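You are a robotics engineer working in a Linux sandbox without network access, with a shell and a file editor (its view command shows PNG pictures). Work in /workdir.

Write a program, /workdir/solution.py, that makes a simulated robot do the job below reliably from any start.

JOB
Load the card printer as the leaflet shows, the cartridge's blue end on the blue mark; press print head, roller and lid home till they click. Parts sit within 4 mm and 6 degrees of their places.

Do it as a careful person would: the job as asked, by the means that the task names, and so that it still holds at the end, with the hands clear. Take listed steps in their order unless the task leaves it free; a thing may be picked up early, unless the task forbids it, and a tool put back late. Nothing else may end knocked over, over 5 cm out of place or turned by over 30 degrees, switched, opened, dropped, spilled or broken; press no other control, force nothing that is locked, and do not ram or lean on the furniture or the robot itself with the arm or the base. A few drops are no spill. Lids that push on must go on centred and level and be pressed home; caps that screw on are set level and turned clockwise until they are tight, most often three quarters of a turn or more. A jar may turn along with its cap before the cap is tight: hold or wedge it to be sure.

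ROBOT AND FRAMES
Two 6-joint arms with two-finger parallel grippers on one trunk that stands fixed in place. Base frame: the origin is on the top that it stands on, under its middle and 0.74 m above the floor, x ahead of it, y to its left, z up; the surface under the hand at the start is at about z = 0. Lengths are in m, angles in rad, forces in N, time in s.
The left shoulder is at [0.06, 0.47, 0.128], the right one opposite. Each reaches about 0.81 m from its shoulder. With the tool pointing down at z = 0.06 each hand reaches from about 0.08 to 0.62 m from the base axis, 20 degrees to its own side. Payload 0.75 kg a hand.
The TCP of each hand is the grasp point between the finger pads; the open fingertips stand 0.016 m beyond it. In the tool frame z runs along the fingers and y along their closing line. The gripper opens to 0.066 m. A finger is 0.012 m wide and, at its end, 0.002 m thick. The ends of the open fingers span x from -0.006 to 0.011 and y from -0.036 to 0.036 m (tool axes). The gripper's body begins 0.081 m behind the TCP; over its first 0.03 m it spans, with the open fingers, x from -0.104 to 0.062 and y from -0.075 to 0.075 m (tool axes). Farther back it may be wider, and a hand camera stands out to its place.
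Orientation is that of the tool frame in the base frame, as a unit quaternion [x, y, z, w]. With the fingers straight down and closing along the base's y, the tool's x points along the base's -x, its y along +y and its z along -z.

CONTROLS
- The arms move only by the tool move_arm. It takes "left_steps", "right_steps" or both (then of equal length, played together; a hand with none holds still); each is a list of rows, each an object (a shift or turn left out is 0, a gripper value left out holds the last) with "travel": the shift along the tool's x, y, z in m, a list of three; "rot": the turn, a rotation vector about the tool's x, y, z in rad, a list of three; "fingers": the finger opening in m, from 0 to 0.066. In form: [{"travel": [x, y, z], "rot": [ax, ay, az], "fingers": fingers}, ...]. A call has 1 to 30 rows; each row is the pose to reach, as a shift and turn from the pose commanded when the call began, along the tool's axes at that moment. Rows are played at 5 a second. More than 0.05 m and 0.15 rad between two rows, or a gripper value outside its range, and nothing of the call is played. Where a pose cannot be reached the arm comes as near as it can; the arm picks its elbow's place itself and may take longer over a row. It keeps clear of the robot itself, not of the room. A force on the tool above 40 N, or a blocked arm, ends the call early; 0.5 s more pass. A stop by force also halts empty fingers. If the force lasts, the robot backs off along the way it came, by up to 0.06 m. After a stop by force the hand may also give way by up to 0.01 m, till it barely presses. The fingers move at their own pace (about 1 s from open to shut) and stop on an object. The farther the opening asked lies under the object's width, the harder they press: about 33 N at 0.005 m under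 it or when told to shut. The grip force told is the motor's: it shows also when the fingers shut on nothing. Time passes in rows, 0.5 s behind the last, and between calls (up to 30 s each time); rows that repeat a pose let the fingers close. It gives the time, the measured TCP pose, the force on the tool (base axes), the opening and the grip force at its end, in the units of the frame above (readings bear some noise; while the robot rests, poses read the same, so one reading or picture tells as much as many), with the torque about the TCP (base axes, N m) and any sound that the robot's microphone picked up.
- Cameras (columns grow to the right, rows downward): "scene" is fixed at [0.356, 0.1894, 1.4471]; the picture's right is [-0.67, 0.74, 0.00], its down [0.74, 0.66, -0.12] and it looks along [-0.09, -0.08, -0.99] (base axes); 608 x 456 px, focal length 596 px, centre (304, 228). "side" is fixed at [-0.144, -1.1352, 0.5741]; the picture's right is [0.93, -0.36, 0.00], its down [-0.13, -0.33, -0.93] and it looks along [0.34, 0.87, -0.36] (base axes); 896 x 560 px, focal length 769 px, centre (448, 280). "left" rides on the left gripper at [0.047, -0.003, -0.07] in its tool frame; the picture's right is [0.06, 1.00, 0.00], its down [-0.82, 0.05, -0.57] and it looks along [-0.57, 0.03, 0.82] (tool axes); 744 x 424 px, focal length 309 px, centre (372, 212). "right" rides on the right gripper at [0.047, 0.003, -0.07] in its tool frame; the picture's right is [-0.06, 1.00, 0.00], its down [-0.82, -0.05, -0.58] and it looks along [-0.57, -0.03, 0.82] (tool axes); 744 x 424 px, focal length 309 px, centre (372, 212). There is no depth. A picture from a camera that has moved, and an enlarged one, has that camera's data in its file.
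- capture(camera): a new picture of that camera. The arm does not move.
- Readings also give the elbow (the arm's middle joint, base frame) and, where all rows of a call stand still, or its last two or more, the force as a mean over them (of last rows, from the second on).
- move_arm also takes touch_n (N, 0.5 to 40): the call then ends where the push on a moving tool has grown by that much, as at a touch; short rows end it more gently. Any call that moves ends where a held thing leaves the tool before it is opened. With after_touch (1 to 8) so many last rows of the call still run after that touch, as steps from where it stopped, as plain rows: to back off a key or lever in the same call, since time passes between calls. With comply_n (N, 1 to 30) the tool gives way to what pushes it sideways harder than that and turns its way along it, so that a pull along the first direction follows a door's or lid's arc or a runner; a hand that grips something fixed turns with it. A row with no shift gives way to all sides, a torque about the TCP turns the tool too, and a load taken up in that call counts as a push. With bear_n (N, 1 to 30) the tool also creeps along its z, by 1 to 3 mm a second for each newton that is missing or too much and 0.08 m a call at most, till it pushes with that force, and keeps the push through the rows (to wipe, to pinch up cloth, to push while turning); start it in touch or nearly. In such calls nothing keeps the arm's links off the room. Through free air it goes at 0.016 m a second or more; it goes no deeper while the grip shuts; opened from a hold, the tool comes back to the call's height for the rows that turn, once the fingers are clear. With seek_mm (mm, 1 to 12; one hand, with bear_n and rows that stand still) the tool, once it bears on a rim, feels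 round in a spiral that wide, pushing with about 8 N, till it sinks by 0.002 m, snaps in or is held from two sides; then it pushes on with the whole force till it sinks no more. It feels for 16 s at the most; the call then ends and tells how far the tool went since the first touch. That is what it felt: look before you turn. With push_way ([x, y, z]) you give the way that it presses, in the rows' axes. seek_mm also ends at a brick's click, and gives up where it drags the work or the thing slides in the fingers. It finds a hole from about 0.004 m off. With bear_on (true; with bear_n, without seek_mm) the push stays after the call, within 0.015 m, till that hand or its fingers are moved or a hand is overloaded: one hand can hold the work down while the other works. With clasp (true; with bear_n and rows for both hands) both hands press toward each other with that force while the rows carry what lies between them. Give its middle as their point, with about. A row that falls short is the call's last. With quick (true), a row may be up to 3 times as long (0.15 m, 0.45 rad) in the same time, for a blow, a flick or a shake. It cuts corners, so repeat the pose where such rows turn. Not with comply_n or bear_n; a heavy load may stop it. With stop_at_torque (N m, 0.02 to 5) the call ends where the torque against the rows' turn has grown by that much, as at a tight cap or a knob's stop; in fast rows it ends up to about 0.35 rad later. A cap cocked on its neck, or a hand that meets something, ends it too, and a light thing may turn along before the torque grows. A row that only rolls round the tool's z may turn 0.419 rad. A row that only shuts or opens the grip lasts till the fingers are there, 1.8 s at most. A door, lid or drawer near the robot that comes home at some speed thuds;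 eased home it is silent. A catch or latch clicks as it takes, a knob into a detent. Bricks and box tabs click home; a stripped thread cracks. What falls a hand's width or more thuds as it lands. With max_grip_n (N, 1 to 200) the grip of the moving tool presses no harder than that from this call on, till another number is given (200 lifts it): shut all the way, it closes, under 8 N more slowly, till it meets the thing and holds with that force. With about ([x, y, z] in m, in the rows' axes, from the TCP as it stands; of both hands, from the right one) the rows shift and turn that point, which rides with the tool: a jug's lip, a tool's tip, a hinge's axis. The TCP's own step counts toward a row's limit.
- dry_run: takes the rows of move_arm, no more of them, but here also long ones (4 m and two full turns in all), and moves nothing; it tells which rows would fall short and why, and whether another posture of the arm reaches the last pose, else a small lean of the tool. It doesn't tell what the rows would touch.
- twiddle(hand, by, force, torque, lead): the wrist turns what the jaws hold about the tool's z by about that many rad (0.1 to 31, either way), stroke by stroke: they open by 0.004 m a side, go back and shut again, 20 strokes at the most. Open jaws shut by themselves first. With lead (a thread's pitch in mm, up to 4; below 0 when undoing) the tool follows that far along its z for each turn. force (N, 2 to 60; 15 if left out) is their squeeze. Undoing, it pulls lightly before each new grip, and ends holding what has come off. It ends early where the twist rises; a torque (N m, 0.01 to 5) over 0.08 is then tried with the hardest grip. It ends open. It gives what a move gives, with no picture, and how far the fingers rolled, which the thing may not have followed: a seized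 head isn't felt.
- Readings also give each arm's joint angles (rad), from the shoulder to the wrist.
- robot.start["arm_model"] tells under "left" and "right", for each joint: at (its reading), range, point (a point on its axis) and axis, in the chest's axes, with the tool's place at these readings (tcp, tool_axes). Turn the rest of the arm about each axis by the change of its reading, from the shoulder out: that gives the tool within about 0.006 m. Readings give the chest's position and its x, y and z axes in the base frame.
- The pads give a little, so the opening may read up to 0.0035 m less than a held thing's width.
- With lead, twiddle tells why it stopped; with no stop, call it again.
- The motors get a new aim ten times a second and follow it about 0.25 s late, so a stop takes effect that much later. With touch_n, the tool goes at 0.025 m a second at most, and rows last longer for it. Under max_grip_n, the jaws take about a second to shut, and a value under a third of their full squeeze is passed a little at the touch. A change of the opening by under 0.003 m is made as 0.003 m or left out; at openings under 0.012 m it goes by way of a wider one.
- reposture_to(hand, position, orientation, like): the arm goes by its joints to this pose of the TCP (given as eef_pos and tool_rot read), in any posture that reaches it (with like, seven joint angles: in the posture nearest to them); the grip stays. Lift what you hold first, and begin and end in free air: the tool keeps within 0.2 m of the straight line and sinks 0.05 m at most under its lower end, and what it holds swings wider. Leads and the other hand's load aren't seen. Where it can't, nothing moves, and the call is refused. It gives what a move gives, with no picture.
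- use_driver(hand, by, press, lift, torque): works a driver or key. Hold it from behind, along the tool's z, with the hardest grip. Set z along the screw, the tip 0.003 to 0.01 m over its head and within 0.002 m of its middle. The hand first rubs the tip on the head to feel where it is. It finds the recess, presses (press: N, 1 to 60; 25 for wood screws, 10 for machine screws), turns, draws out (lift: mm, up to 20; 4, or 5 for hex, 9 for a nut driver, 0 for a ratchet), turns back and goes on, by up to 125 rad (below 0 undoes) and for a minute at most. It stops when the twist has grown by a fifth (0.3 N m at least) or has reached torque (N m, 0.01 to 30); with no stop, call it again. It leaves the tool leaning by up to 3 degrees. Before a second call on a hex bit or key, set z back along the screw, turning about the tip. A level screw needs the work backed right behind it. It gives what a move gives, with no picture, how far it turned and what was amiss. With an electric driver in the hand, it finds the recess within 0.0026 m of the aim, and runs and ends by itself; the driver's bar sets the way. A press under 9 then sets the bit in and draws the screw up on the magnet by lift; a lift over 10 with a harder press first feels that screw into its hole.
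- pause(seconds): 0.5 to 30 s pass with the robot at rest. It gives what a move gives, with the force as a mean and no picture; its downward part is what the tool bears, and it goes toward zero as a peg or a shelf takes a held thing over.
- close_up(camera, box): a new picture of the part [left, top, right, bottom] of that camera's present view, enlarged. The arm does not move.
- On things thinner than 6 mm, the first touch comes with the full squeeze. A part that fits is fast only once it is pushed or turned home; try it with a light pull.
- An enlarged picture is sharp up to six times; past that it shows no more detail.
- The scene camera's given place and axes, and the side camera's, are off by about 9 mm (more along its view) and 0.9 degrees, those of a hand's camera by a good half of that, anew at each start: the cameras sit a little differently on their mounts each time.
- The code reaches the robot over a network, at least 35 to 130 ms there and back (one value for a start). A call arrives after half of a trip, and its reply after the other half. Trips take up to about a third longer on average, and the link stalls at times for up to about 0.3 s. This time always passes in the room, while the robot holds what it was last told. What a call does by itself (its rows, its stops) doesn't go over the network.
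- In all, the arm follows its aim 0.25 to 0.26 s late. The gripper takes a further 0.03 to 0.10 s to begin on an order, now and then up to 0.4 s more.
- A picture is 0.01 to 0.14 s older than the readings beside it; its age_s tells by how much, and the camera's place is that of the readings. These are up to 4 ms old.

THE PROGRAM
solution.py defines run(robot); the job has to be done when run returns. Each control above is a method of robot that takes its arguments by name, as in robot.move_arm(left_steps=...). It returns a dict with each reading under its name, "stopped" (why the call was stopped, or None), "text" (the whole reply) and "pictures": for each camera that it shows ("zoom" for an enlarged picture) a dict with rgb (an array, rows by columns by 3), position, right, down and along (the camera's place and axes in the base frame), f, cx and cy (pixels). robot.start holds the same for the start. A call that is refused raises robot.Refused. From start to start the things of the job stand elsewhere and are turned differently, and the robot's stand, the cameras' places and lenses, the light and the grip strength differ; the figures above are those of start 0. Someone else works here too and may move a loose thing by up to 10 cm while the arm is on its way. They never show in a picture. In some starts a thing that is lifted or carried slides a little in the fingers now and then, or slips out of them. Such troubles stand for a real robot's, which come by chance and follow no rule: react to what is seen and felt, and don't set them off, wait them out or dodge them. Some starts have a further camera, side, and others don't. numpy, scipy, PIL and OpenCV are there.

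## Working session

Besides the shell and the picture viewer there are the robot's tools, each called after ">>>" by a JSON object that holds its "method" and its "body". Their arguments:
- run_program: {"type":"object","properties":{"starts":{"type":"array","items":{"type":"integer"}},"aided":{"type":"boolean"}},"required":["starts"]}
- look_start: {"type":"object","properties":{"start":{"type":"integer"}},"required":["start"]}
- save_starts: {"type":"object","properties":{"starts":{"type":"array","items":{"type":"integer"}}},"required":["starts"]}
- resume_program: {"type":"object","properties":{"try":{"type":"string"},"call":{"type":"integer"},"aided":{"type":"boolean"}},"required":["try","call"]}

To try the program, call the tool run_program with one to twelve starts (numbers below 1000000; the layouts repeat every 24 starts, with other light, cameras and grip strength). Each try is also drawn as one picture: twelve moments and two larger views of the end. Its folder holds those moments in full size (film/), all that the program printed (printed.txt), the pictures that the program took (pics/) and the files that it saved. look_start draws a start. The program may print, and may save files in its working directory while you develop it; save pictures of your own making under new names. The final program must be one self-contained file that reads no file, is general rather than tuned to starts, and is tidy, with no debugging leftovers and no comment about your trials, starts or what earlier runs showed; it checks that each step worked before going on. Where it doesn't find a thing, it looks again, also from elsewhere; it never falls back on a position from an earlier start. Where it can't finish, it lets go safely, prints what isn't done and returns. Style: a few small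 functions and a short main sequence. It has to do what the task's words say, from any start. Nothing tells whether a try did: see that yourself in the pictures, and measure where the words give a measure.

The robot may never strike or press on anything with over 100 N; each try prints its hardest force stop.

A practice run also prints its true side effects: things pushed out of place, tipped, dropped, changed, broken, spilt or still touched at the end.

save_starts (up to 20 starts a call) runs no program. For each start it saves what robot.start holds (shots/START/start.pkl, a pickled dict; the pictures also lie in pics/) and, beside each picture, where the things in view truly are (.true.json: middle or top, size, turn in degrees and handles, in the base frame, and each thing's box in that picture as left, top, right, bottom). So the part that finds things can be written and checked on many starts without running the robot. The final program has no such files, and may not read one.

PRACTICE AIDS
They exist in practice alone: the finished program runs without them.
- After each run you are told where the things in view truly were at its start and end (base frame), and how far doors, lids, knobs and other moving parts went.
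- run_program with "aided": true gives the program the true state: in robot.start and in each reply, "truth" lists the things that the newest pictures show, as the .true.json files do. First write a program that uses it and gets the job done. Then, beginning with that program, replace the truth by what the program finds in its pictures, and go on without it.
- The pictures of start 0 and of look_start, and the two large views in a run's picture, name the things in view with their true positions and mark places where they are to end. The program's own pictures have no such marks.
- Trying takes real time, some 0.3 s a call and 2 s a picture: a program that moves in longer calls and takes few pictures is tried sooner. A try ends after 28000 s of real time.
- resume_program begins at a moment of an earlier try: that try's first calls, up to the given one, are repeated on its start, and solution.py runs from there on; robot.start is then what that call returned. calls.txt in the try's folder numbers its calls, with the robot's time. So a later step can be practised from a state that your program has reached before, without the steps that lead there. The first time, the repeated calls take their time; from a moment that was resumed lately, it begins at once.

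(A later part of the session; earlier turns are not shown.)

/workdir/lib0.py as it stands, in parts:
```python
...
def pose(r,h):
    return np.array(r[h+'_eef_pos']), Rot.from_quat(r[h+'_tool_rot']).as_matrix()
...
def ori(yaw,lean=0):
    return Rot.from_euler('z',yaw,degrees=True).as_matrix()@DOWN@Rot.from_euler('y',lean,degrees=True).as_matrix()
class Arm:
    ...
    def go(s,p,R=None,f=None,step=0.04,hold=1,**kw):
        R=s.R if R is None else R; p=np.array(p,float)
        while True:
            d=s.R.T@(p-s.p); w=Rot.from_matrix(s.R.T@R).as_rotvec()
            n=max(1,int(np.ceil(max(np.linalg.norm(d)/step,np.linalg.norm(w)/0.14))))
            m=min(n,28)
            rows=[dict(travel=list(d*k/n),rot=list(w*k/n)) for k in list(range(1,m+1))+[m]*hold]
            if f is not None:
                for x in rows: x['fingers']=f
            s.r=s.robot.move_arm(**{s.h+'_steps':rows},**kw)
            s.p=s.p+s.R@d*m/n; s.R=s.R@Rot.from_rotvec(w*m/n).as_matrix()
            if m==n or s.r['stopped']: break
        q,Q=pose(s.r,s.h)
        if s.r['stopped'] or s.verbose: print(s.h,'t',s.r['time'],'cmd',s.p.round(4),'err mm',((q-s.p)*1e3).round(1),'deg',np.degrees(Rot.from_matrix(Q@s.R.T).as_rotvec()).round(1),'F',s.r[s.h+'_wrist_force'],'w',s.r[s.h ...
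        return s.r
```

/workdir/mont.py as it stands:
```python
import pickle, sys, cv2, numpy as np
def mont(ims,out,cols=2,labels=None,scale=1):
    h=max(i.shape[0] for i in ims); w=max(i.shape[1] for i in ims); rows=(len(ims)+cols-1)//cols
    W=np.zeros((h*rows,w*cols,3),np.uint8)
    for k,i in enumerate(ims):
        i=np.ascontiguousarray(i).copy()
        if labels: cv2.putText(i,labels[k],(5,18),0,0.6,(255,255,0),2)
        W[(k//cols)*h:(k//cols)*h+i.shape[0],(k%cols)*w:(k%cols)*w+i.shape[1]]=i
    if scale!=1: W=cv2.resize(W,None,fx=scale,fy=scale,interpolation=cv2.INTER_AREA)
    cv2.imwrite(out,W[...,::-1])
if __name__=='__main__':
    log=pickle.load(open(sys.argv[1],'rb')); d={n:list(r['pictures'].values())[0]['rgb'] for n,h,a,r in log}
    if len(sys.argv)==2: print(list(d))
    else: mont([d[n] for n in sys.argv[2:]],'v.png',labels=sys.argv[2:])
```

View /workdir/v1.png

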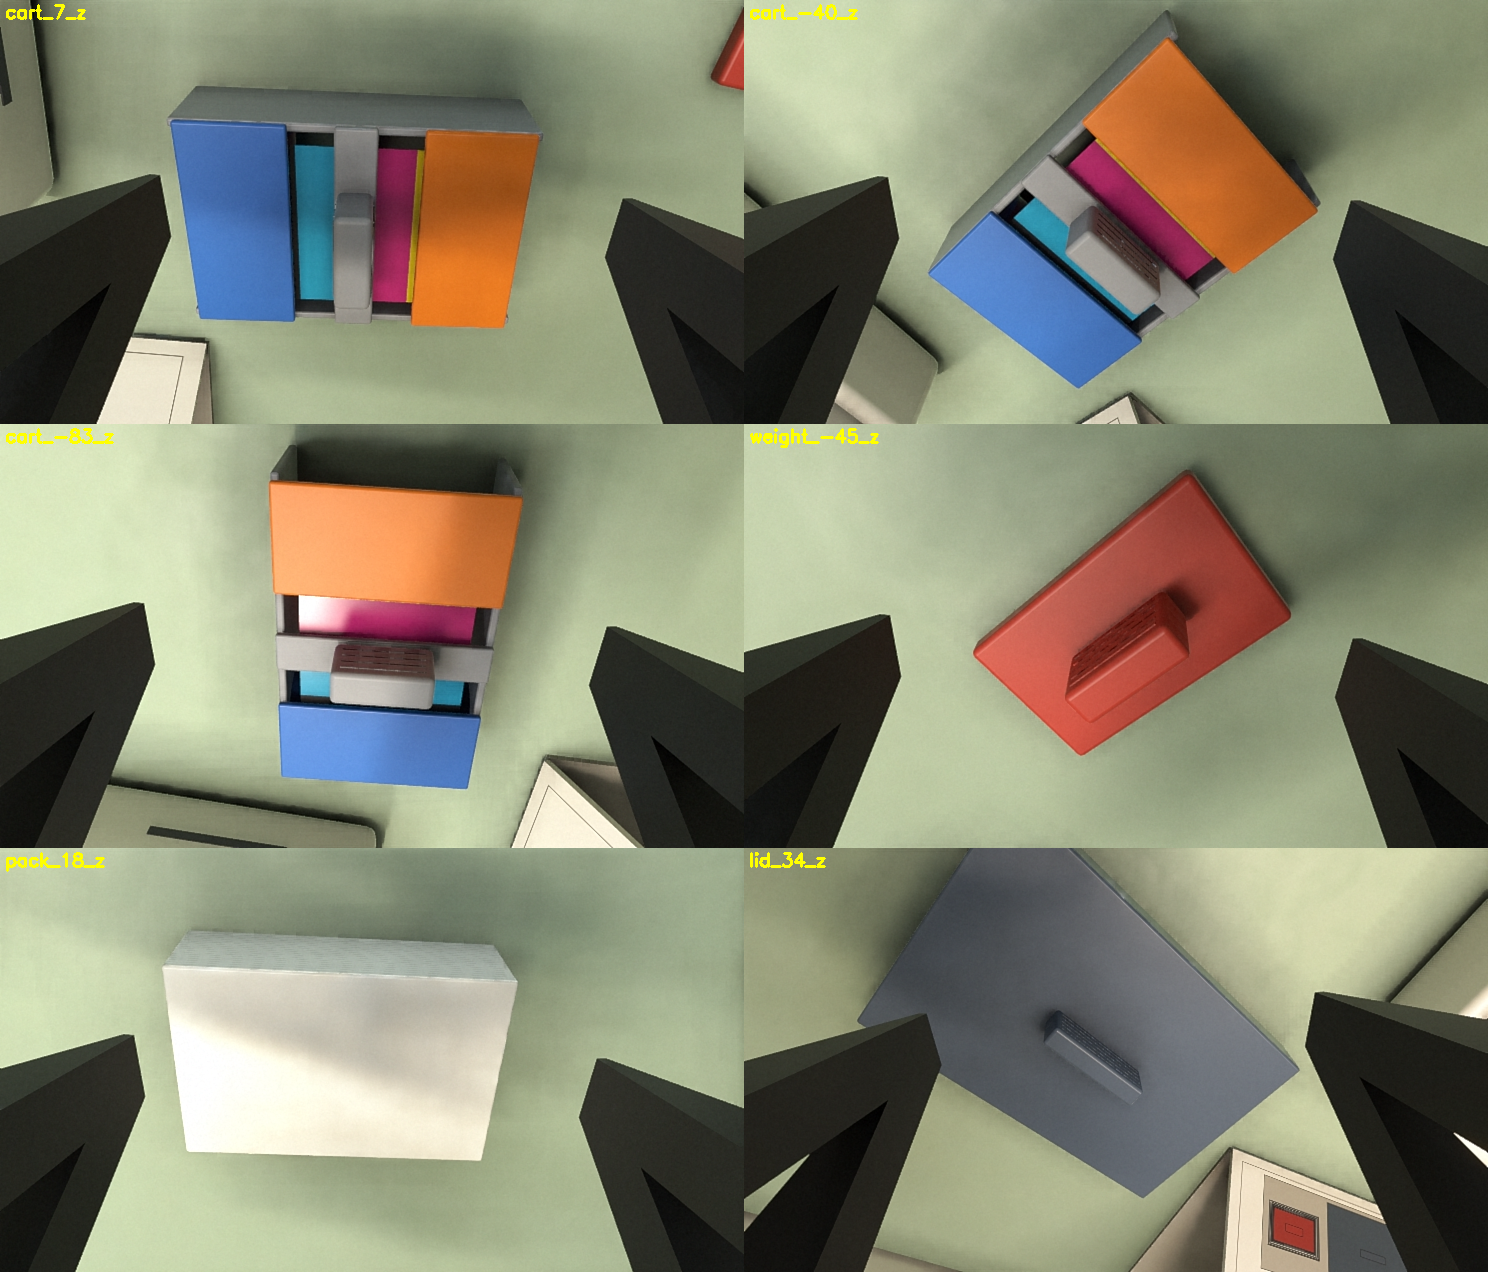

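View /workdir/v2.png

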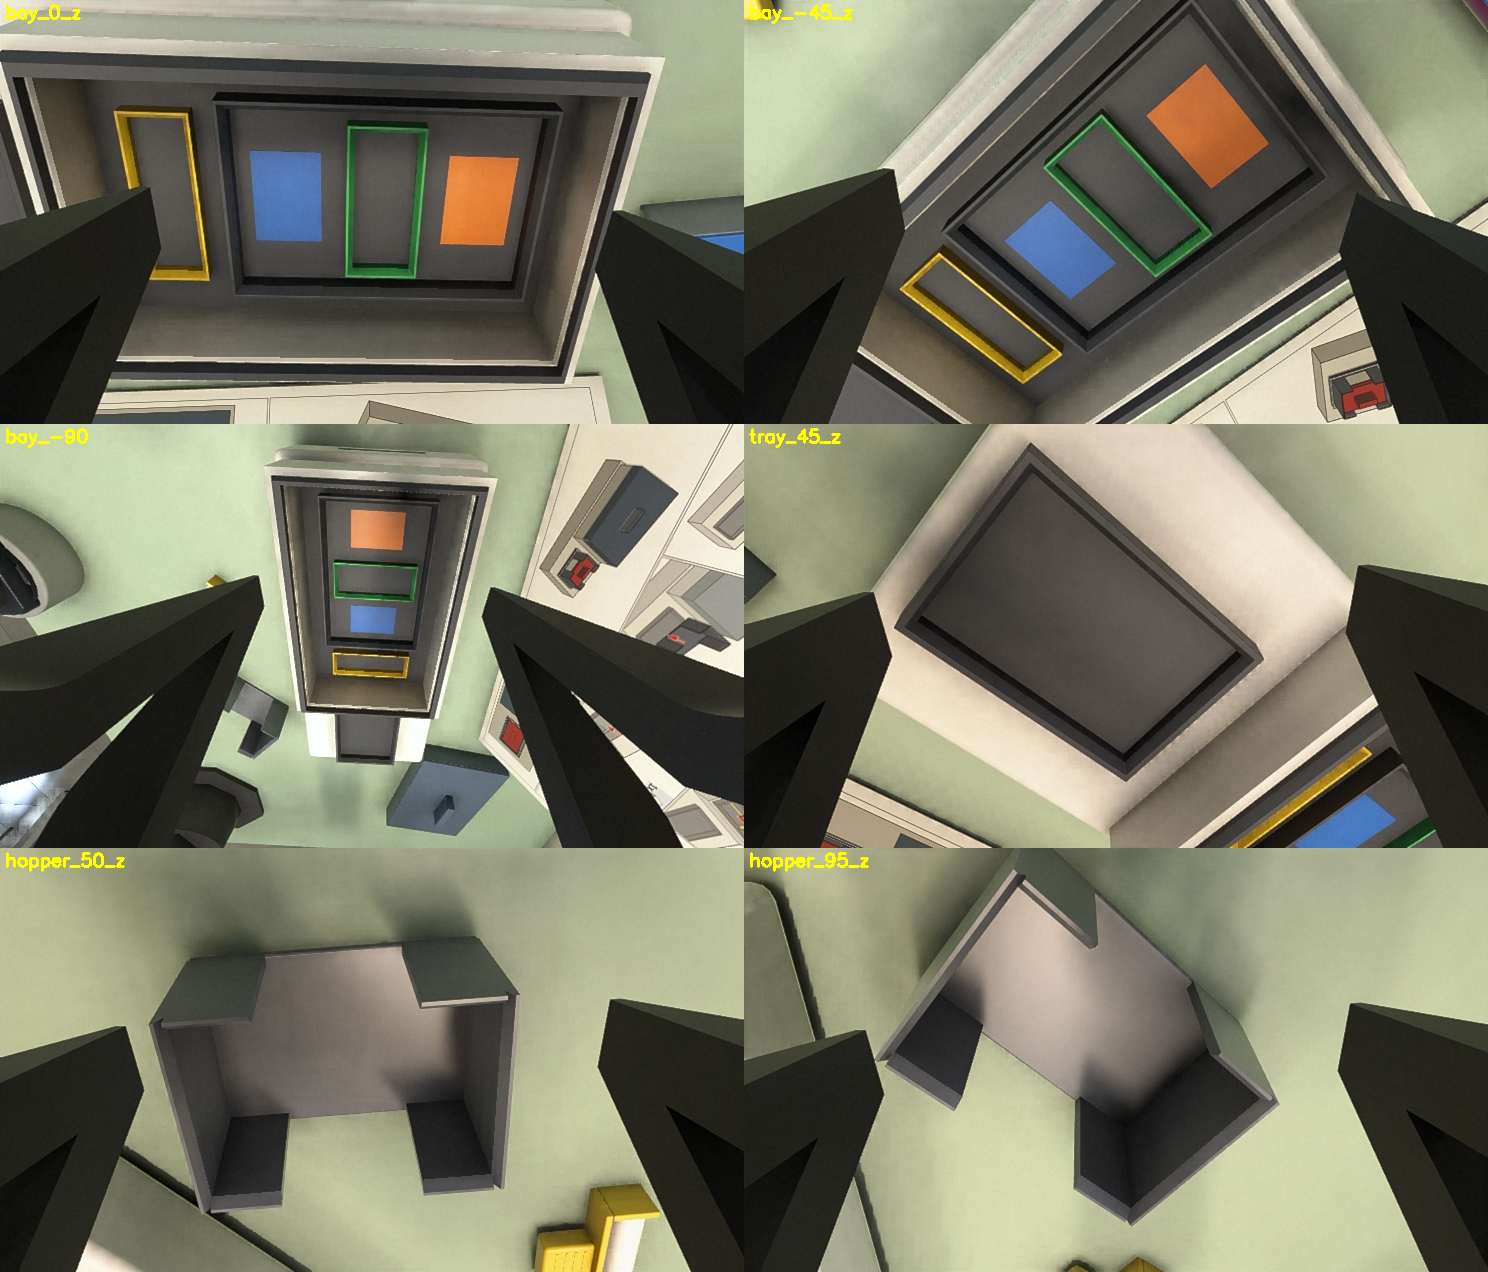

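```bash
cd /workdir; cp runs/004_start1/log.pkl parts1.pkl; cat > solution.py <<'E'
import sys, os, pickle, time, numpy as np
sys.path.insert(0,'/workdir')
from lib0 import *
def run(robot):
    L=Arm(robot,'left'); R=Arm(robot,'right')
    log=[]
    def shot(a,name,zoom=None,cam=None):
        cam=cam or a.h
        r=robot.capture(camera=cam) if zoom is None else robot.close_up(camera=cam,box=zoom)
        log.append((name,a.h,a.r,r))
    R.go([0.3,-0.4,0.25]); 
    L.go([0.25,0.05,0.25],ori(0))
    # right camera looks along +y at the left hand
    R.go([0.25,-0.33,0.3],ori(90,0)); R.go([0.25,-0.33,0.33],ori(90,-55))
    print(R.R.round(2))
    for y in (0,-90,90):
        L.go([0.25,0.05,0.25],ori(y)); shot(L,f'g{y}',cam='right'); shot(L,f'g{y}z',[186,80,558,292],'right'); shot(L,f's{y}',[330,0,630,188],'side')
    L.go([0.25,0.05,0.25],ori(-90),f=0.012,hold=8); shot(L,'gc',[186,80,558,292],'right')
    for w in (0.0,0.012,0.028,0.054,0.066):
        L.go([0.25,0.25,0.12],ori(0),f=w,hold=8); shot(L,f'w{w}'); shot(L,f'wz{w}',[186,60,558,272])
    R.go([0.3,-0.4,0.25],ori(0))
    # friction
    mv=[]; rng=np.random.default_rng(0)
    c=np.array([0.33,0.0,0.19]); L.go([0.25,0.25,0.2]); L.go(c)
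    for i in range(70):
        s=[0.02,0.008,0.003][i%3]
        p=L.p+rng.normal(size=3)*s+0.3*(c-L.p)*(i%3==0); p[2]=max(p[2],0.15)
        O=Rot.from_rotvec(rng.normal(size=3)*s*2).as_matrix()@(L.R if i%3 else ori(0))
        r=L.go(p,O,hold=2); mv.append((L.p.copy(),L.R.copy(),r))
        if i<40: shot(L,f'm{i}')
    pickle.dump(log,open('log.pkl','wb')); pickle.dump((robot.start,mv),open('mv.pkl','wb'))
E
```

```text
(no output)
```

>>> {"method": "run_program", "body": {"starts": [1]}}

```text
start 1: the program crashed; ended at 20 s after 17 calls; force stops 0; side effects: none; picture: runs/005_start1/film.png
truly, at the start (base frame, m): ribbon cartridge middle [0.411, 0.225, 0.031], turned -83.0 degrees; card hopper middle [0.188, -0.2, 0.028], turned 140.0 degrees; blank card pack middle [0.167, 0.267, 0.015], turned 108.0 degrees; card weight middle [0.323, 0.387, 0.017], turned 88.0 degrees; print head middle [0.171, 0.147, 0.012], turned 83.0 degrees; cleaning roller middle [0.184, -0.05, 0.01], turned -40.0 degrees; printer lid middle [0.487, -0.388, 0.028], turned 79.0 degrees; card printer middle [0.355, -0.065, 0.053], turned -90.0 degrees; card printer leaflet middle [0.605, -0.036, 0.133], turned -87.0 degrees
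truly, at the end (base frame, m): ribbon cartridge middle [0.411, 0.225, 0.031], turned -83.0 degrees; card hopper middle [0.188, -0.2, 0.028], turned 140.0 degrees; blank card pack middle [0.167, 0.267, 0.015], turned 108.0 degrees; card weight middle [0.323, 0.387, 0.017], turned 88.0 degrees; print head middle [0.171, 0.147, 0.012], turned 83.0 degrees; cleaning roller middle [0.184, -0.05, 0.01], turned -40.0 degrees; printer lid middle [0.487, -0.388, 0.028], turned 79.0 degrees; card printer middle [0.355, -0.065, 0.053], turned -90.0 degrees; card printer leaflet middle [0.605, -0.036, 0.133], turned -87.0 degrees
[[-0.   -1.    0.  ]
 [-0.57  0.    0.82]
 [-0.82  0.   -0.57]]
Traceback (most recent call last):
  File "solution.py", line 18, in run
    L.go([0.25,0.05,0.25],ori(-90),f=0.012,hold=8); shot(L,'gc',[186,80,558,292],'right')
    ~~~~^^^^^^^^^^^^^^^^^^^^^^^^^^^^^^^^^^^^^^^^^^
  File "/workdir/lib0.py", line 21, in go
    s.r=s.robot.move_arm(**{s.h+'_steps':rows},**kw)
        ~~~~~~~~~~~~~~~~^^^^^^^^^^^^^^^^^^^^^^^^^^^^
Refused: the rows must be a list of 1 to 30 entries
```

```bash
cd /workdir; L=$(ls -d runs/*|tail -1)/log.pkl; python3 mont.py $L g0z g-90z g90z gc w0.0 w0.028
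```

```text
Traceback (most recent call last):
  File "/workdir/mont.py", line 12, in <module>
    log=pickle.load(open(sys.argv[1],'rb')); d={n:list(r['pictures'].values())[0]['rgb'] for n,h,a,r in log}
                    ~~~~^^^^^^^^^^^^^^^^^^
FileNotFoundError: [Errno 2] No such file or directory: 'runs/005_start1/log.pkl'
```

View /workdir/v.png

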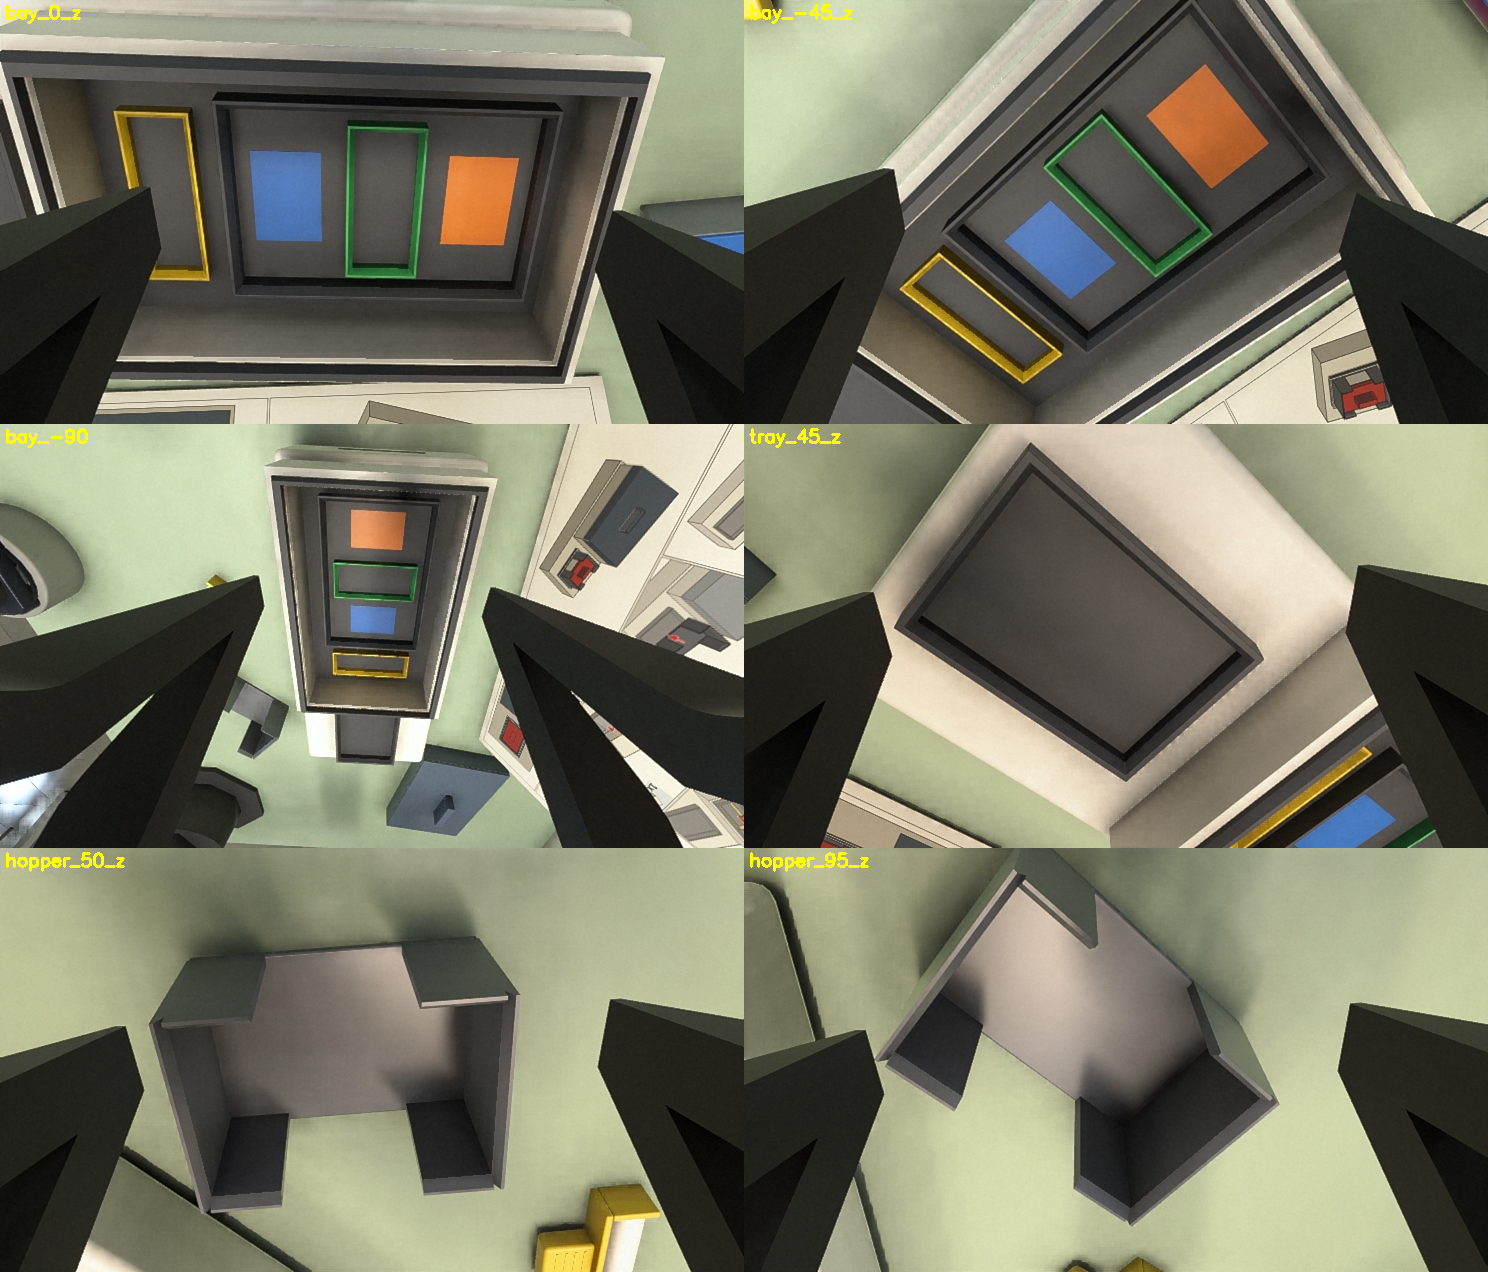

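```bash
cd /workdir; sed -i 's/m=min(n,28)/m=min(n,30-hold)/' lib0.py; rm v.png
```

```text
(no output)
```

>>> {"method": "run_program", "body": {"starts": [1], "aided": true}}

```text
start 1: the program ran to its end; ended at 139 s after 147 calls; force stops 0; side effects: none; picture: runs/006_start1/film.png
truly, at the start (base frame, m): ribbon cartridge middle [0.411, 0.225, 0.031], turned -83.0 degrees; card hopper middle [0.188, -0.2, 0.028], turned 140.0 degrees; blank card pack middle [0.167, 0.267, 0.015], turned 108.0 degrees; card weight middle [0.323, 0.387, 0.017], turned 88.0 degrees; print head middle [0.171, 0.147, 0.012], turned 83.0 degrees; cleaning roller middle [0.184, -0.05, 0.01], turned -40.0 degrees; printer lid middle [0.487, -0.388, 0.028], turned 79.0 degrees; card printer middle [0.355, -0.065, 0.053], turned -90.0 degrees; card printer leaflet middle [0.605, -0.036, 0.133], turned -87.0 degrees
truly, at the end (base frame, m): ribbon cartridge middle [0.411, 0.225, 0.031], turned -83.0 degrees; card hopper middle [0.188, -0.2, 0.028], turned 140.0 degrees; blank card pack middle [0.167, 0.267, 0.015], turned 108.0 degrees; card weight middle [0.323, 0.387, 0.017], turned 88.0 degrees; print head middle [0.171, 0.147, 0.012], turned 83.0 degrees; cleaning roller middle [0.184, -0.05, 0.01], turned -40.0 degrees; printer lid middle [0.487, -0.388, 0.028], turned 79.0 degrees; card printer middle [0.355, -0.065, 0.053], turned -90.0 degrees; card printer leaflet middle [0.605, -0.036, 0.133], turned -87.0 degrees
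[[-0.   -1.    0.  ]
 [-0.57  0.    0.82]
 [-0.82  0.   -0.57]]
```

```bash
cd /workdir; L=$(ls -d runs/*|tail -1)/log.pkl; python3 mont.py $L g0z g-90z g90z gc w0.0 w0.028
```

```text
(no output)
```

View /workdir/v.png

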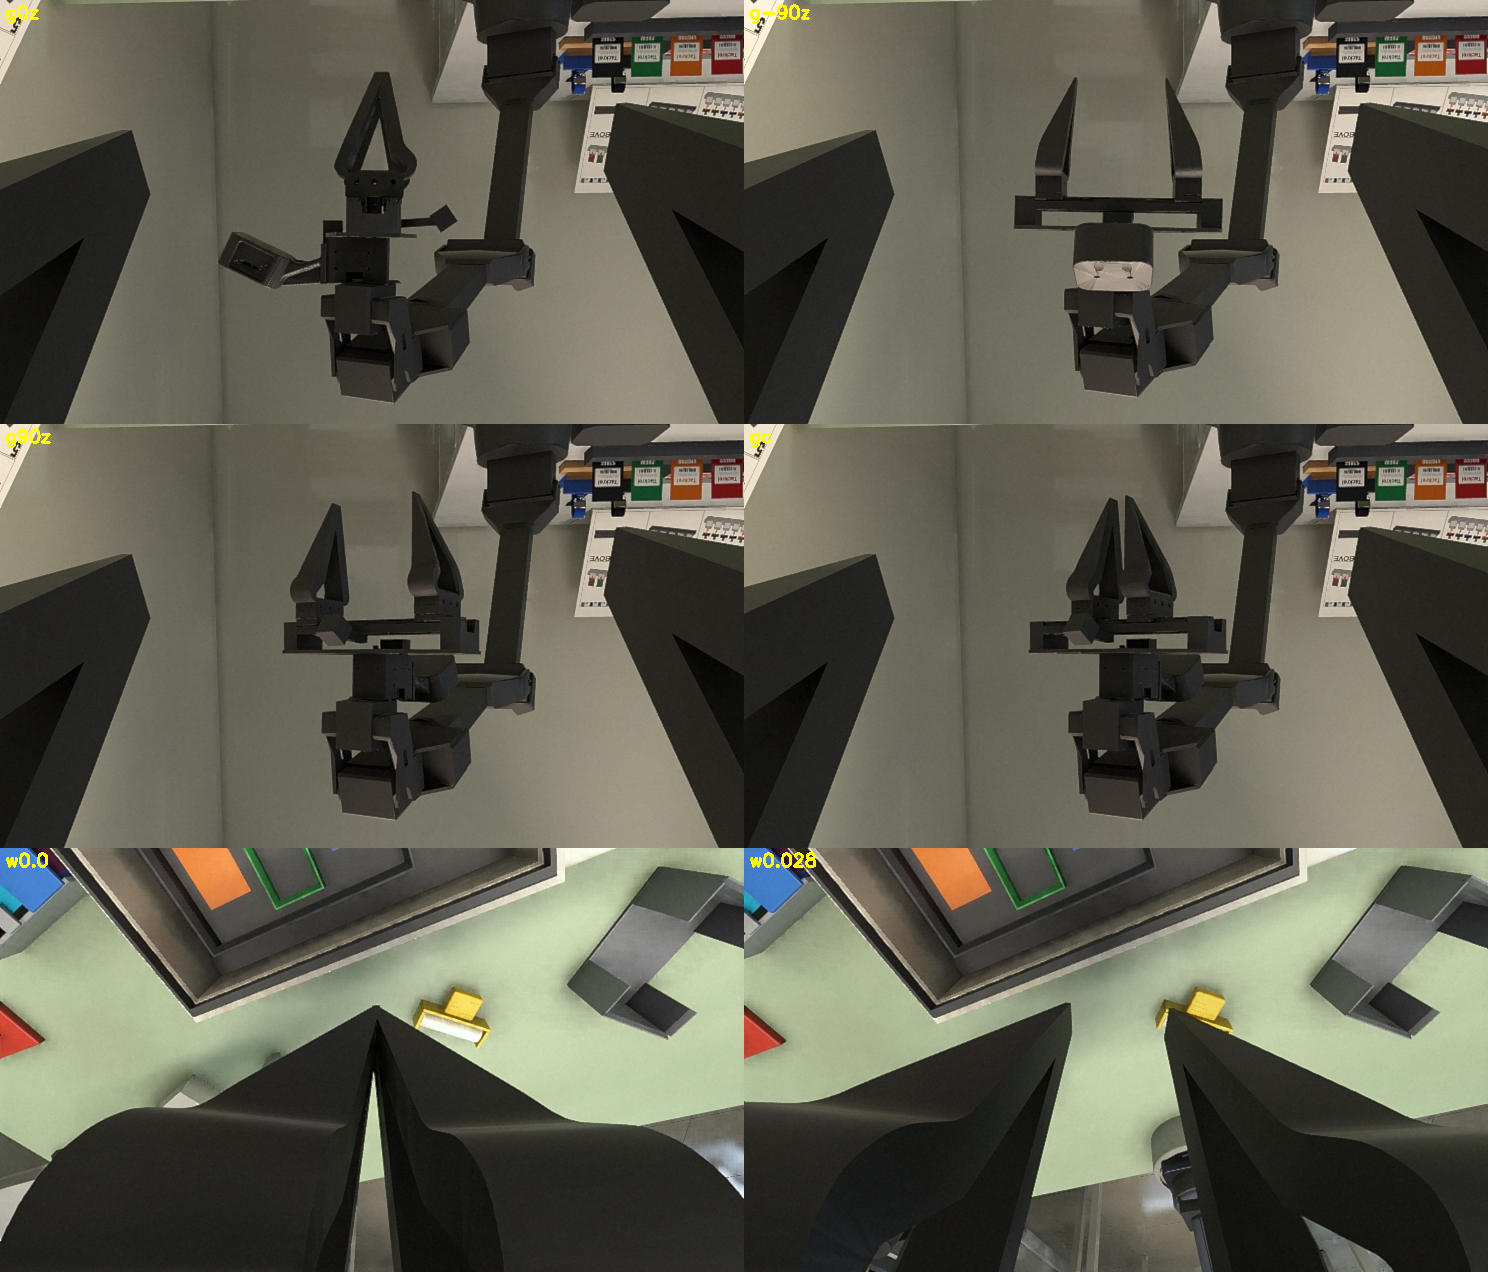

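```bash
cd /workdir; cp runs/006_start1/log.pkl grip1.pkl; cp runs/006_start1/mv.pkl mv1.pkl; cat > k0.py <<'E'
import pickle, numpy as np
from lib0 import *
np.set_printoptions(precision=4,suppress=True,linewidth=200)
st,mv=pickle.load(open('mv1.pkl','rb'))
for p,R,r in mv[:5]:
    q,Q=pose(r,'left'); print(p,q,np.degrees(Rot.from_matrix(Q@R.T).as_rotvec()),r['left_joint angles'])
for s in range(6):
    d=pickle.load(open(f'shots/{s}/start.pkl','rb'))
    for h in ('left','right'):
        m=d['arm_model'][h]; P=np.array(m['point']); A=np.array(m['axis'])
        n=np.linalg.norm
        print(h,P[1],d['chest position'],round(n(P[3]-P[1]),4),round(n(P[4]-P[3]),4),round(n(P[5]-P[3]),4),round(n(P[6]-P[5]),4),round(n(np.array(m['tcp'])-P[5]),4), np.array(m['tool_axes']).T@(np.array(m['tcp'])-P[5]), np.array(m['tool_axes'])@(np.array(m['tcp'])-P[5]))
E
python3 k0.py
```

```text
[ 0.3325 -0.0026  0.2028] [0.3135 0.2458 0.1935] [  0.4978  -0.7697 156.206 ] [0.721, -0.044, 0.0, 1.738, 0.005, 1.477, -2.822]
[0.3429 0.0049 0.1972] [0.3044 0.2434 0.1917] [ -0.4206   0.0121 156.2714] [0.752, -0.059, 0.0, 1.763, -0.007, 1.468, -2.787]
[0.336  0.0043 0.1934] [0.3067 0.2413 0.1891] [ -0.2834   0.252  156.3809] [0.752, -0.044, 0.0, 1.752, -0.007, 1.468, -2.789]
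[0.3424 0.0238 0.1898] [0.2968 0.2247 0.1842] [ -0.4166  -0.3263 156.3516] [0.771, -0.049, 0.0, 1.777, 0.054, 1.415, -2.779]
[0.3496 0.0246 0.1839] [0.2898 0.2264 0.1791] [ -0.2527   0.2978 156.604 ] [0.784, -0.059, 0.0, 1.806, 0.052, 1.407, -2.758]
left [0.06 0.47 0.  ] [-0.0001, 0.0001, 0.1279] 0.3059 0.2 0.3 0.1047 0.1996 [ 0.0058 -0.      0.1996] [-0.     -0.      0.1997]
right [ 0.06 -0.47  0.  ] [-0.0001, 0.0001, 0.1279] 0.3058 0.2 0.3 0.1047 0.1998 [0.0047 0.0001 0.1997] [0.0001 0.     0.1998]
left [0.06 0.47 0.  ] [-0.0001, -0.0001, 0.1282] 0.3059 0.2 0.3 0.1047 0.1997 [ 0.0061 -0.      0.1997] [0.0001 0.     0.1998]
right [ 0.06 -0.47  0.  ] [-0.0001, -0.0001, 0.1282] 0.3059 0.2 0.3001 0.1047 0.1998 [ 0.006  -0.0001  0.1997] [ 0.     -0.0001  0.1998]
left [0.06 0.47 0.  ] [-0.0, -0.0001, 0.1279] 0.3059 0.2 0.3 0.1048 0.1997 [0.0067 0.0001 0.1996] [0.0001 0.0001 0.1997]
right [ 0.06 -0.47  0.  ] [-0.0, -0.0001, 0.1279] 0.3058 0.2001 0.3 0.1047 0.1998 [0.0056 0.0001 0.1997] [0.     0.     0.1997]
left [0.06 0.47 0.  ] [-0.0002, 0.0002, 0.128] 0.3059 0.2001 0.3 0.1047 0.1997 [ 0.0065 -0.      0.1996] [ 0.0001 -0.      0.1997]
right [ 0.06 -0.47  0.  ] [-0.0002, 0.0002, 0.128] 0.3058 0.2 0.3001 0.1047 0.1998 [0.0048 0.     0.1997] [0.0001 0.     0.1998]
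left [0.06 0.47 0.  ] [0.0001, -0.0002, 0.1279] 0.3059 0.2 0.3 0.1047 0.1997 [ 0.0074 -0.      0.1996] [0.0001 0.     0.1998]
right [ 0.06 -0.47  0.  ] [0.0001, -0.0002, 0.1279] 0.3059 0.1999 0.2999 0.1047 0.1998 [0.0058 0.0001 0.1997] [-0.      0.      0.1997]
left [0.06 0.47 0.  ] [-0.0001, 0.0, 0.128] 0.3059 0.2 0.3 0.1047 0.1997 [ 0.0041 -0.0001  0.1997] [ 0.0001 -0.0001  0.1997]
right [ 0.06 -0.47  0.  ] [-0.0001, 0.0, 0.128] 0.3059 0.2 0.3 0.1047 0.1997 [ 0.0084 -0.      0.1996] [ 0.0002 -0.0001  0.1998]
```

```bash
cd /workdir; cat > kin.py <<'E'
import numpy as np
from scipy.spatial.transform import Rotation as Rot
def rot(axis, angle):
    c, s = np.cos(angle), np.sin(angle)
    i, j = (axis + 1) % 3, (axis + 2) % 3
    T = np.eye(4)
    T[i, i] = T[j, j] = c
    T[i, j], T[j, i] = -s, s
    return T
def shift(x=0., y=0., z=0.):
    T = np.eye(4); T[:3, 3] = x, y, z
    return T
inv=np.linalg.inv
FLANGE=np.array([[0,0,1.,0.1997],[0,1,0,0],[-1,0,0,0],[0,0,0,1]])
LO=np.array([-3.05,-1.815,0.035,-3.05,-1.83,-3.05]); HI=np.array([3.05,1.22,3.1,3.05,2.2,3.05])
SIDE={'left':1,'right':-1}
def links(h,q):
    m=-SIDE[h]
    T=shift(0.06,0.47*SIDE[h],0.128)@rot(2,m*q[0]); out=[T]
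    for S in (rot(1,q[1]), shift(0.06,0,0.3)@rot(1,q[2]-np.pi/2), shift(0.2)@rot(0,m*q[3]), shift(0.1)@rot(1,q[4]), rot(0,m*q[5]), FLANGE):
        T=T@S; out.append(T)
    return out
def fk(h,q): return links(h,q)[-1]
def jac(h,q):
    L=links(h,q); m=-SIDE[h]; p=L[-1][:3,3]
    ax=np.array([L[0][:3,2]*m,L[1][:3,1],L[2][:3,1],L[3][:3,0]*m,L[4][:3,1],L[5][:3,0]*m])
    return np.vstack([np.cross(ax,p-np.array([l[:3,3] for l in L[:6]])).T,ax.T])
def ik(h,T):
    m=-SIDE[h]; F=T@inv(FLANGE); w=F[:3,3]-[0.06,0.47*SIDE[h],0.128]
    a=np.arctan2(w[1],w[0]); r=np.hypot(w[0],w[1]); d=np.linalg.norm(w); u=np.hypot(0.06,0.3); off=np.arctan2(0.06,0.3)
    c=(d*d-u*u-0.09)/(0.6*u)
    if abs(c)>1: return None
    e=np.arccos(c)
    q1=np.arctan2(r,w[2])-np.arctan2(0.3*np.sin(e),u+0.3*np.cos(e))-off; q2=e+off
    M=(rot(2,a)@rot(1,q1+q2-np.pi/2))[:3,:3].T@F[:3,:3]
    return np.array([m*a,q1,q2,m*np.arctan2(M[1,0],-M[2,0]),np.arccos(np.clip(M[0,0],-1,1)),m*np.arctan2(M[0,1],M[0,2])])
def tool(p,yaw=0,lean=0,side=0):
    return shift(*p)@rot(2,np.radians(yaw))@rot(1,np.pi)@rot(1,np.radians(lean))@rot(0,np.radians(side))
def read(r,h):
    T=np.eye(4); T[:3,3]=r[h+'_eef_pos']; T[:3,:3]=Rot.from_quat(r[h+'_tool_rot']).as_matrix(); return T
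def joints(r,h): return np.delete(r[h+'_joint angles'],2)
def rv(T): return Rot.from_matrix(T[:3,:3]).as_rotvec()
class Arm:
    def __init__(s,robot,h):
        s.robot=robot; s.h=h; s.r=robot.start; s.q=ik(h,read(s.r,h))
    def play(s,qs,f=None,**kw):
        for i in range(0,len(qs),30):
            B=inv(fk(s.h,s.q)); rows=[]
            for q in qs[i:i+30]:
                D=B@fk(s.h,q); rows.append(dict(travel=list(D[:3,3]),rot=list(rv(D))))
                if f is not None: rows[-1]['fingers']=f
            s.r=s.robot.move_arm(**{s.h+'_steps':rows},**kw); s.q=q
        return s.r
    def to(s,q,hold=1,step=0.04,**kw):
        if np.shape(q)==(4,4): q=ik(s.h,q)
        assert q is not None and (q>LO).all() and (q<HI).all(), q
        n=1
        while True:
            qs=np.linspace(s.q,q,n+1); Ts=[fk(s.h,x) for x in qs]
            D=[inv(a)@b for a,b in zip(Ts,Ts[1:])]
            if max(np.linalg.norm(d[:3,3]) for d in D)<step and max(np.linalg.norm(rv(d)) for d in D)<0.14: break
            n+=1+n//8
        return s.play(list(qs[1:])+[q]*hold,**kw)
E
cat > k0.py <<'E'
import pickle
from kin import *
np.set_printoptions(precision=4,suppress=True,linewidth=200)
log=pickle.load(open('parts1.pkl','rb'))
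for n,h,a,r in log[::9]:
    q=joints(a,h); T=read(a,h); print(h,(fk(h,q)-T)[:3,3],ik(h,T)-q)
E
python3 k0.py
cat > solution.py <<'E'
import sys, os, pickle, time, numpy as np
sys.path.insert(0,'/workdir')
from kin import *
def run(robot):
    A={h:Arm(robot,h) for h in SIDE}; mv=[]; rng=np.random.default_rng(0)
    c=[t for t in robot.start['truth'] if t['name']=='card printer'][0]['centre']
    A['right'].to(tool([0.3,-0.45,0.25]))
    for h,p in (('left',[c[0]-0.03,c[1]+0.08,0.18]),('left',[0.15,0.2,0.18]),('right',[c[0]-0.03,c[1]-0.05,0.18])):
        if h=='right': A['left'].to(tool([0.3,0.45,0.25]))
        a=A[h]; q0=ik(h,tool(p)); a.to(q0)
        for i in range(45):
            s=[0.03,0.012,0.005][i%3]
            q=(q0 if i%3==0 else a.q)+np.clip(rng.normal(size=6),-1.7,1.7)*s*np.array([1,0.7,1,1.5,1.5,2])
            r=a.to(q,hold=2); pic=robot.capture(camera=h) if (p[0]>0.2 and i<30) else None
            mv.append((h,q,r,pic))
    pickle.dump((robot.start,mv),open('mv.pkl','wb'))
E
```

```text
left [-0.0002 -0.0004 -0.0002] [-0.0005 -0.0019  0.0015 -0.001  -0.0007  0.0027]
left [ 0.0001 -0.001   0.0005] [-0.0016  0.0001  0.0018  0.0023  0.0016 -0.0002]
left [-0.0002 -0.0007  0.0003] [-0.0012 -0.0002  0.0013 -0.0008  0.0007 -0.0005]
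left [ 0.0003  0.0001 -0.0002] [-0.0005 -0.0015  0.0007  0.0016  0.0004 -0.0003]
left [-0.0005 -0.0004  0.0004] [-0.0004 -0.0014  0.0037 -0.0023 -0.0029  0.0017]
right [ 0.0007  0.0004 -0.    ] [ 0.0005 -0.002   0.0019  0.0009  0.0007 -0.0014]
right [ 0.0002 -0.     -0.0005] [ 0.0001 -0.0021  0.001   0.0005 -0.0014  0.0012]
```

>>> {"method": "run_program", "body": {"starts": [1,2], "aided": true}}

```text
start 1: the program ran to its end; ended at 194 s after 200 calls; force stops 0; side effects: none; picture: runs/007_start1/film.png
truly, at the start (base frame, m): ribbon cartridge middle [0.411, 0.225, 0.031], turned -83.0 degrees; card hopper middle [0.188, -0.2, 0.028], turned 140.0 degrees; blank card pack middle [0.167, 0.267, 0.015], turned 108.0 degrees; card weight middle [0.323, 0.387, 0.017], turned 88.0 degrees; print head middle [0.171, 0.147, 0.012], turned 83.0 degrees; cleaning roller middle [0.184, -0.05, 0.01], turned -40.0 degrees; printer lid middle [0.487, -0.388, 0.028], turned 79.0 degrees; card printer middle [0.355, -0.065, 0.053], turned -90.0 degrees; card printer leaflet middle [0.605, -0.036, 0.133], turned -87.0 degrees
truly, at the end (base frame, m): ribbon cartridge middle [0.411, 0.225, 0.031], turned -83.0 degrees; card hopper middle [0.188, -0.2, 0.028], turned 140.0 degrees; blank card pack middle [0.167, 0.267, 0.015], turned 108.0 degrees; card weight middle [0.323, 0.387, 0.017], turned 88.0 degrees; print head middle [0.171, 0.147, 0.012], turned 83.0 degrees; cleaning roller middle [0.184, -0.05, 0.01], turned -40.0 degrees; printer lid middle [0.487, -0.388, 0.028], turned 79.0 degrees; card printer middle [0.355, -0.065, 0.053], turned -90.0 degrees; card printer leaflet middle [0.605, -0.036, 0.133], turned -87.0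 degrees

start 2: the program ran to its end; ended at 178 s after 200 calls; force stops 0; side effects: none; picture: runs/007_start2/film.png
truly, at the start (base frame, m): ribbon cartridge middle [0.417, 0.221, 0.031], turned 7.0 degrees; card hopper middle [0.112, -0.141, 0.028], turned -85.0 degrees; blank card pack middle [0.358, 0.446, 0.015], turned -148.0 degrees; card weight middle [0.615, 0.306, 0.017], turned -121.0 degrees; print head middle [0.31, 0.283, 0.012], turned -173.0 degrees; cleaning roller middle [0.222, 0.247, 0.01], turned 93.0 degrees; printer lid middle [0.402, -0.4, 0.028], turned 98.0 degrees; card printer middle [0.355, -0.015, 0.053], turned -90.0 degrees; card printer leaflet middle [0.612, -0.014, 0.133], turned -92.0 degrees
truly, at the end (base frame, m): ribbon cartridge middle [0.417, 0.221, 0.031], turned 7.0 degrees; card hopper middle [0.112, -0.141, 0.028], turned -85.0 degrees; blank card pack middle [0.358, 0.446, 0.015], turned -148.0 degrees; card weight middle [0.615, 0.306, 0.017], turned -121.0 degrees; print head middle [0.31, 0.283, 0.012], turned -173.0 degrees; cleaning roller middle [0.222, 0.247, 0.01], turned 93.0 degrees; printer lid middle [0.402, -0.4, 0.028], turned 98.0 degrees; card printer middle [0.355, -0.015, 0.053], turned -90.0 degrees; card printer leaflet middle [0.612, -0.014, 0.133], turned -92.0 degrees
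```

```bash
cd /workdir; cp runs/007_start1/mv.pkl mv1.pkl; cp runs/007_start2/mv.pkl mv2.pkl; cat > k1.py <<'E'
import pickle
from kin import *
import matplotlib; matplotlib.use('Agg'); import matplotlib.pyplot as plt
np.set_printoptions(precision=4,suppress=True,linewidth=200)
fig,ax=plt.subplots(4,6,figsize=(18,10))
for k,f in enumerate(('mv1.pkl','mv2.pkl')):
    st,mv=pickle.load(open(f,'rb'))
    for g,col in zip(range(3),'rgb'):
        m=mv[g*45:g*45+45]; h=m[0][0]
        qc=np.array([x[1] for x in m]); qm=np.array([joints(x[2],h) for x in m]); qi=np.array([ik(h,read(x[2],h)) for x in m])
        tau=np.array([jac(h,q).T@np.r_[x[2][h+'_wrist_force'],x[2][h+'_moment']] for q,x in zip(qm,m)])
        print(h,(qi-qm).mean(0),(qi-qm).std(0))
        for j in range(6):
            ax[2*k,j].plot((qc[1:,j]-qm[:-1,j])*1e3,(qc[1:,j]-qm[1:,j])*1e3,col+'.'); ax[2*k,j].grid(True)
            ax[2*k+1,j].plot((qc-qm)[:,j]*1e3,tau[:,j],col+'.'); ax[2*k+1,j].grid(True)
plt.tight_layout(); plt.savefig('v.png',dpi=85)
E
python3 k1.py
```

```text
Traceback (most recent call last):
  File "/workdir/k1.py", line 3, in <module>
    import matplotlib; matplotlib.use('Agg'); import matplotlib.pyplot as plt
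    ^^^^^^^^^^^^^^^^^
ModuleNotFoundError: No module named 'matplotlib'
```

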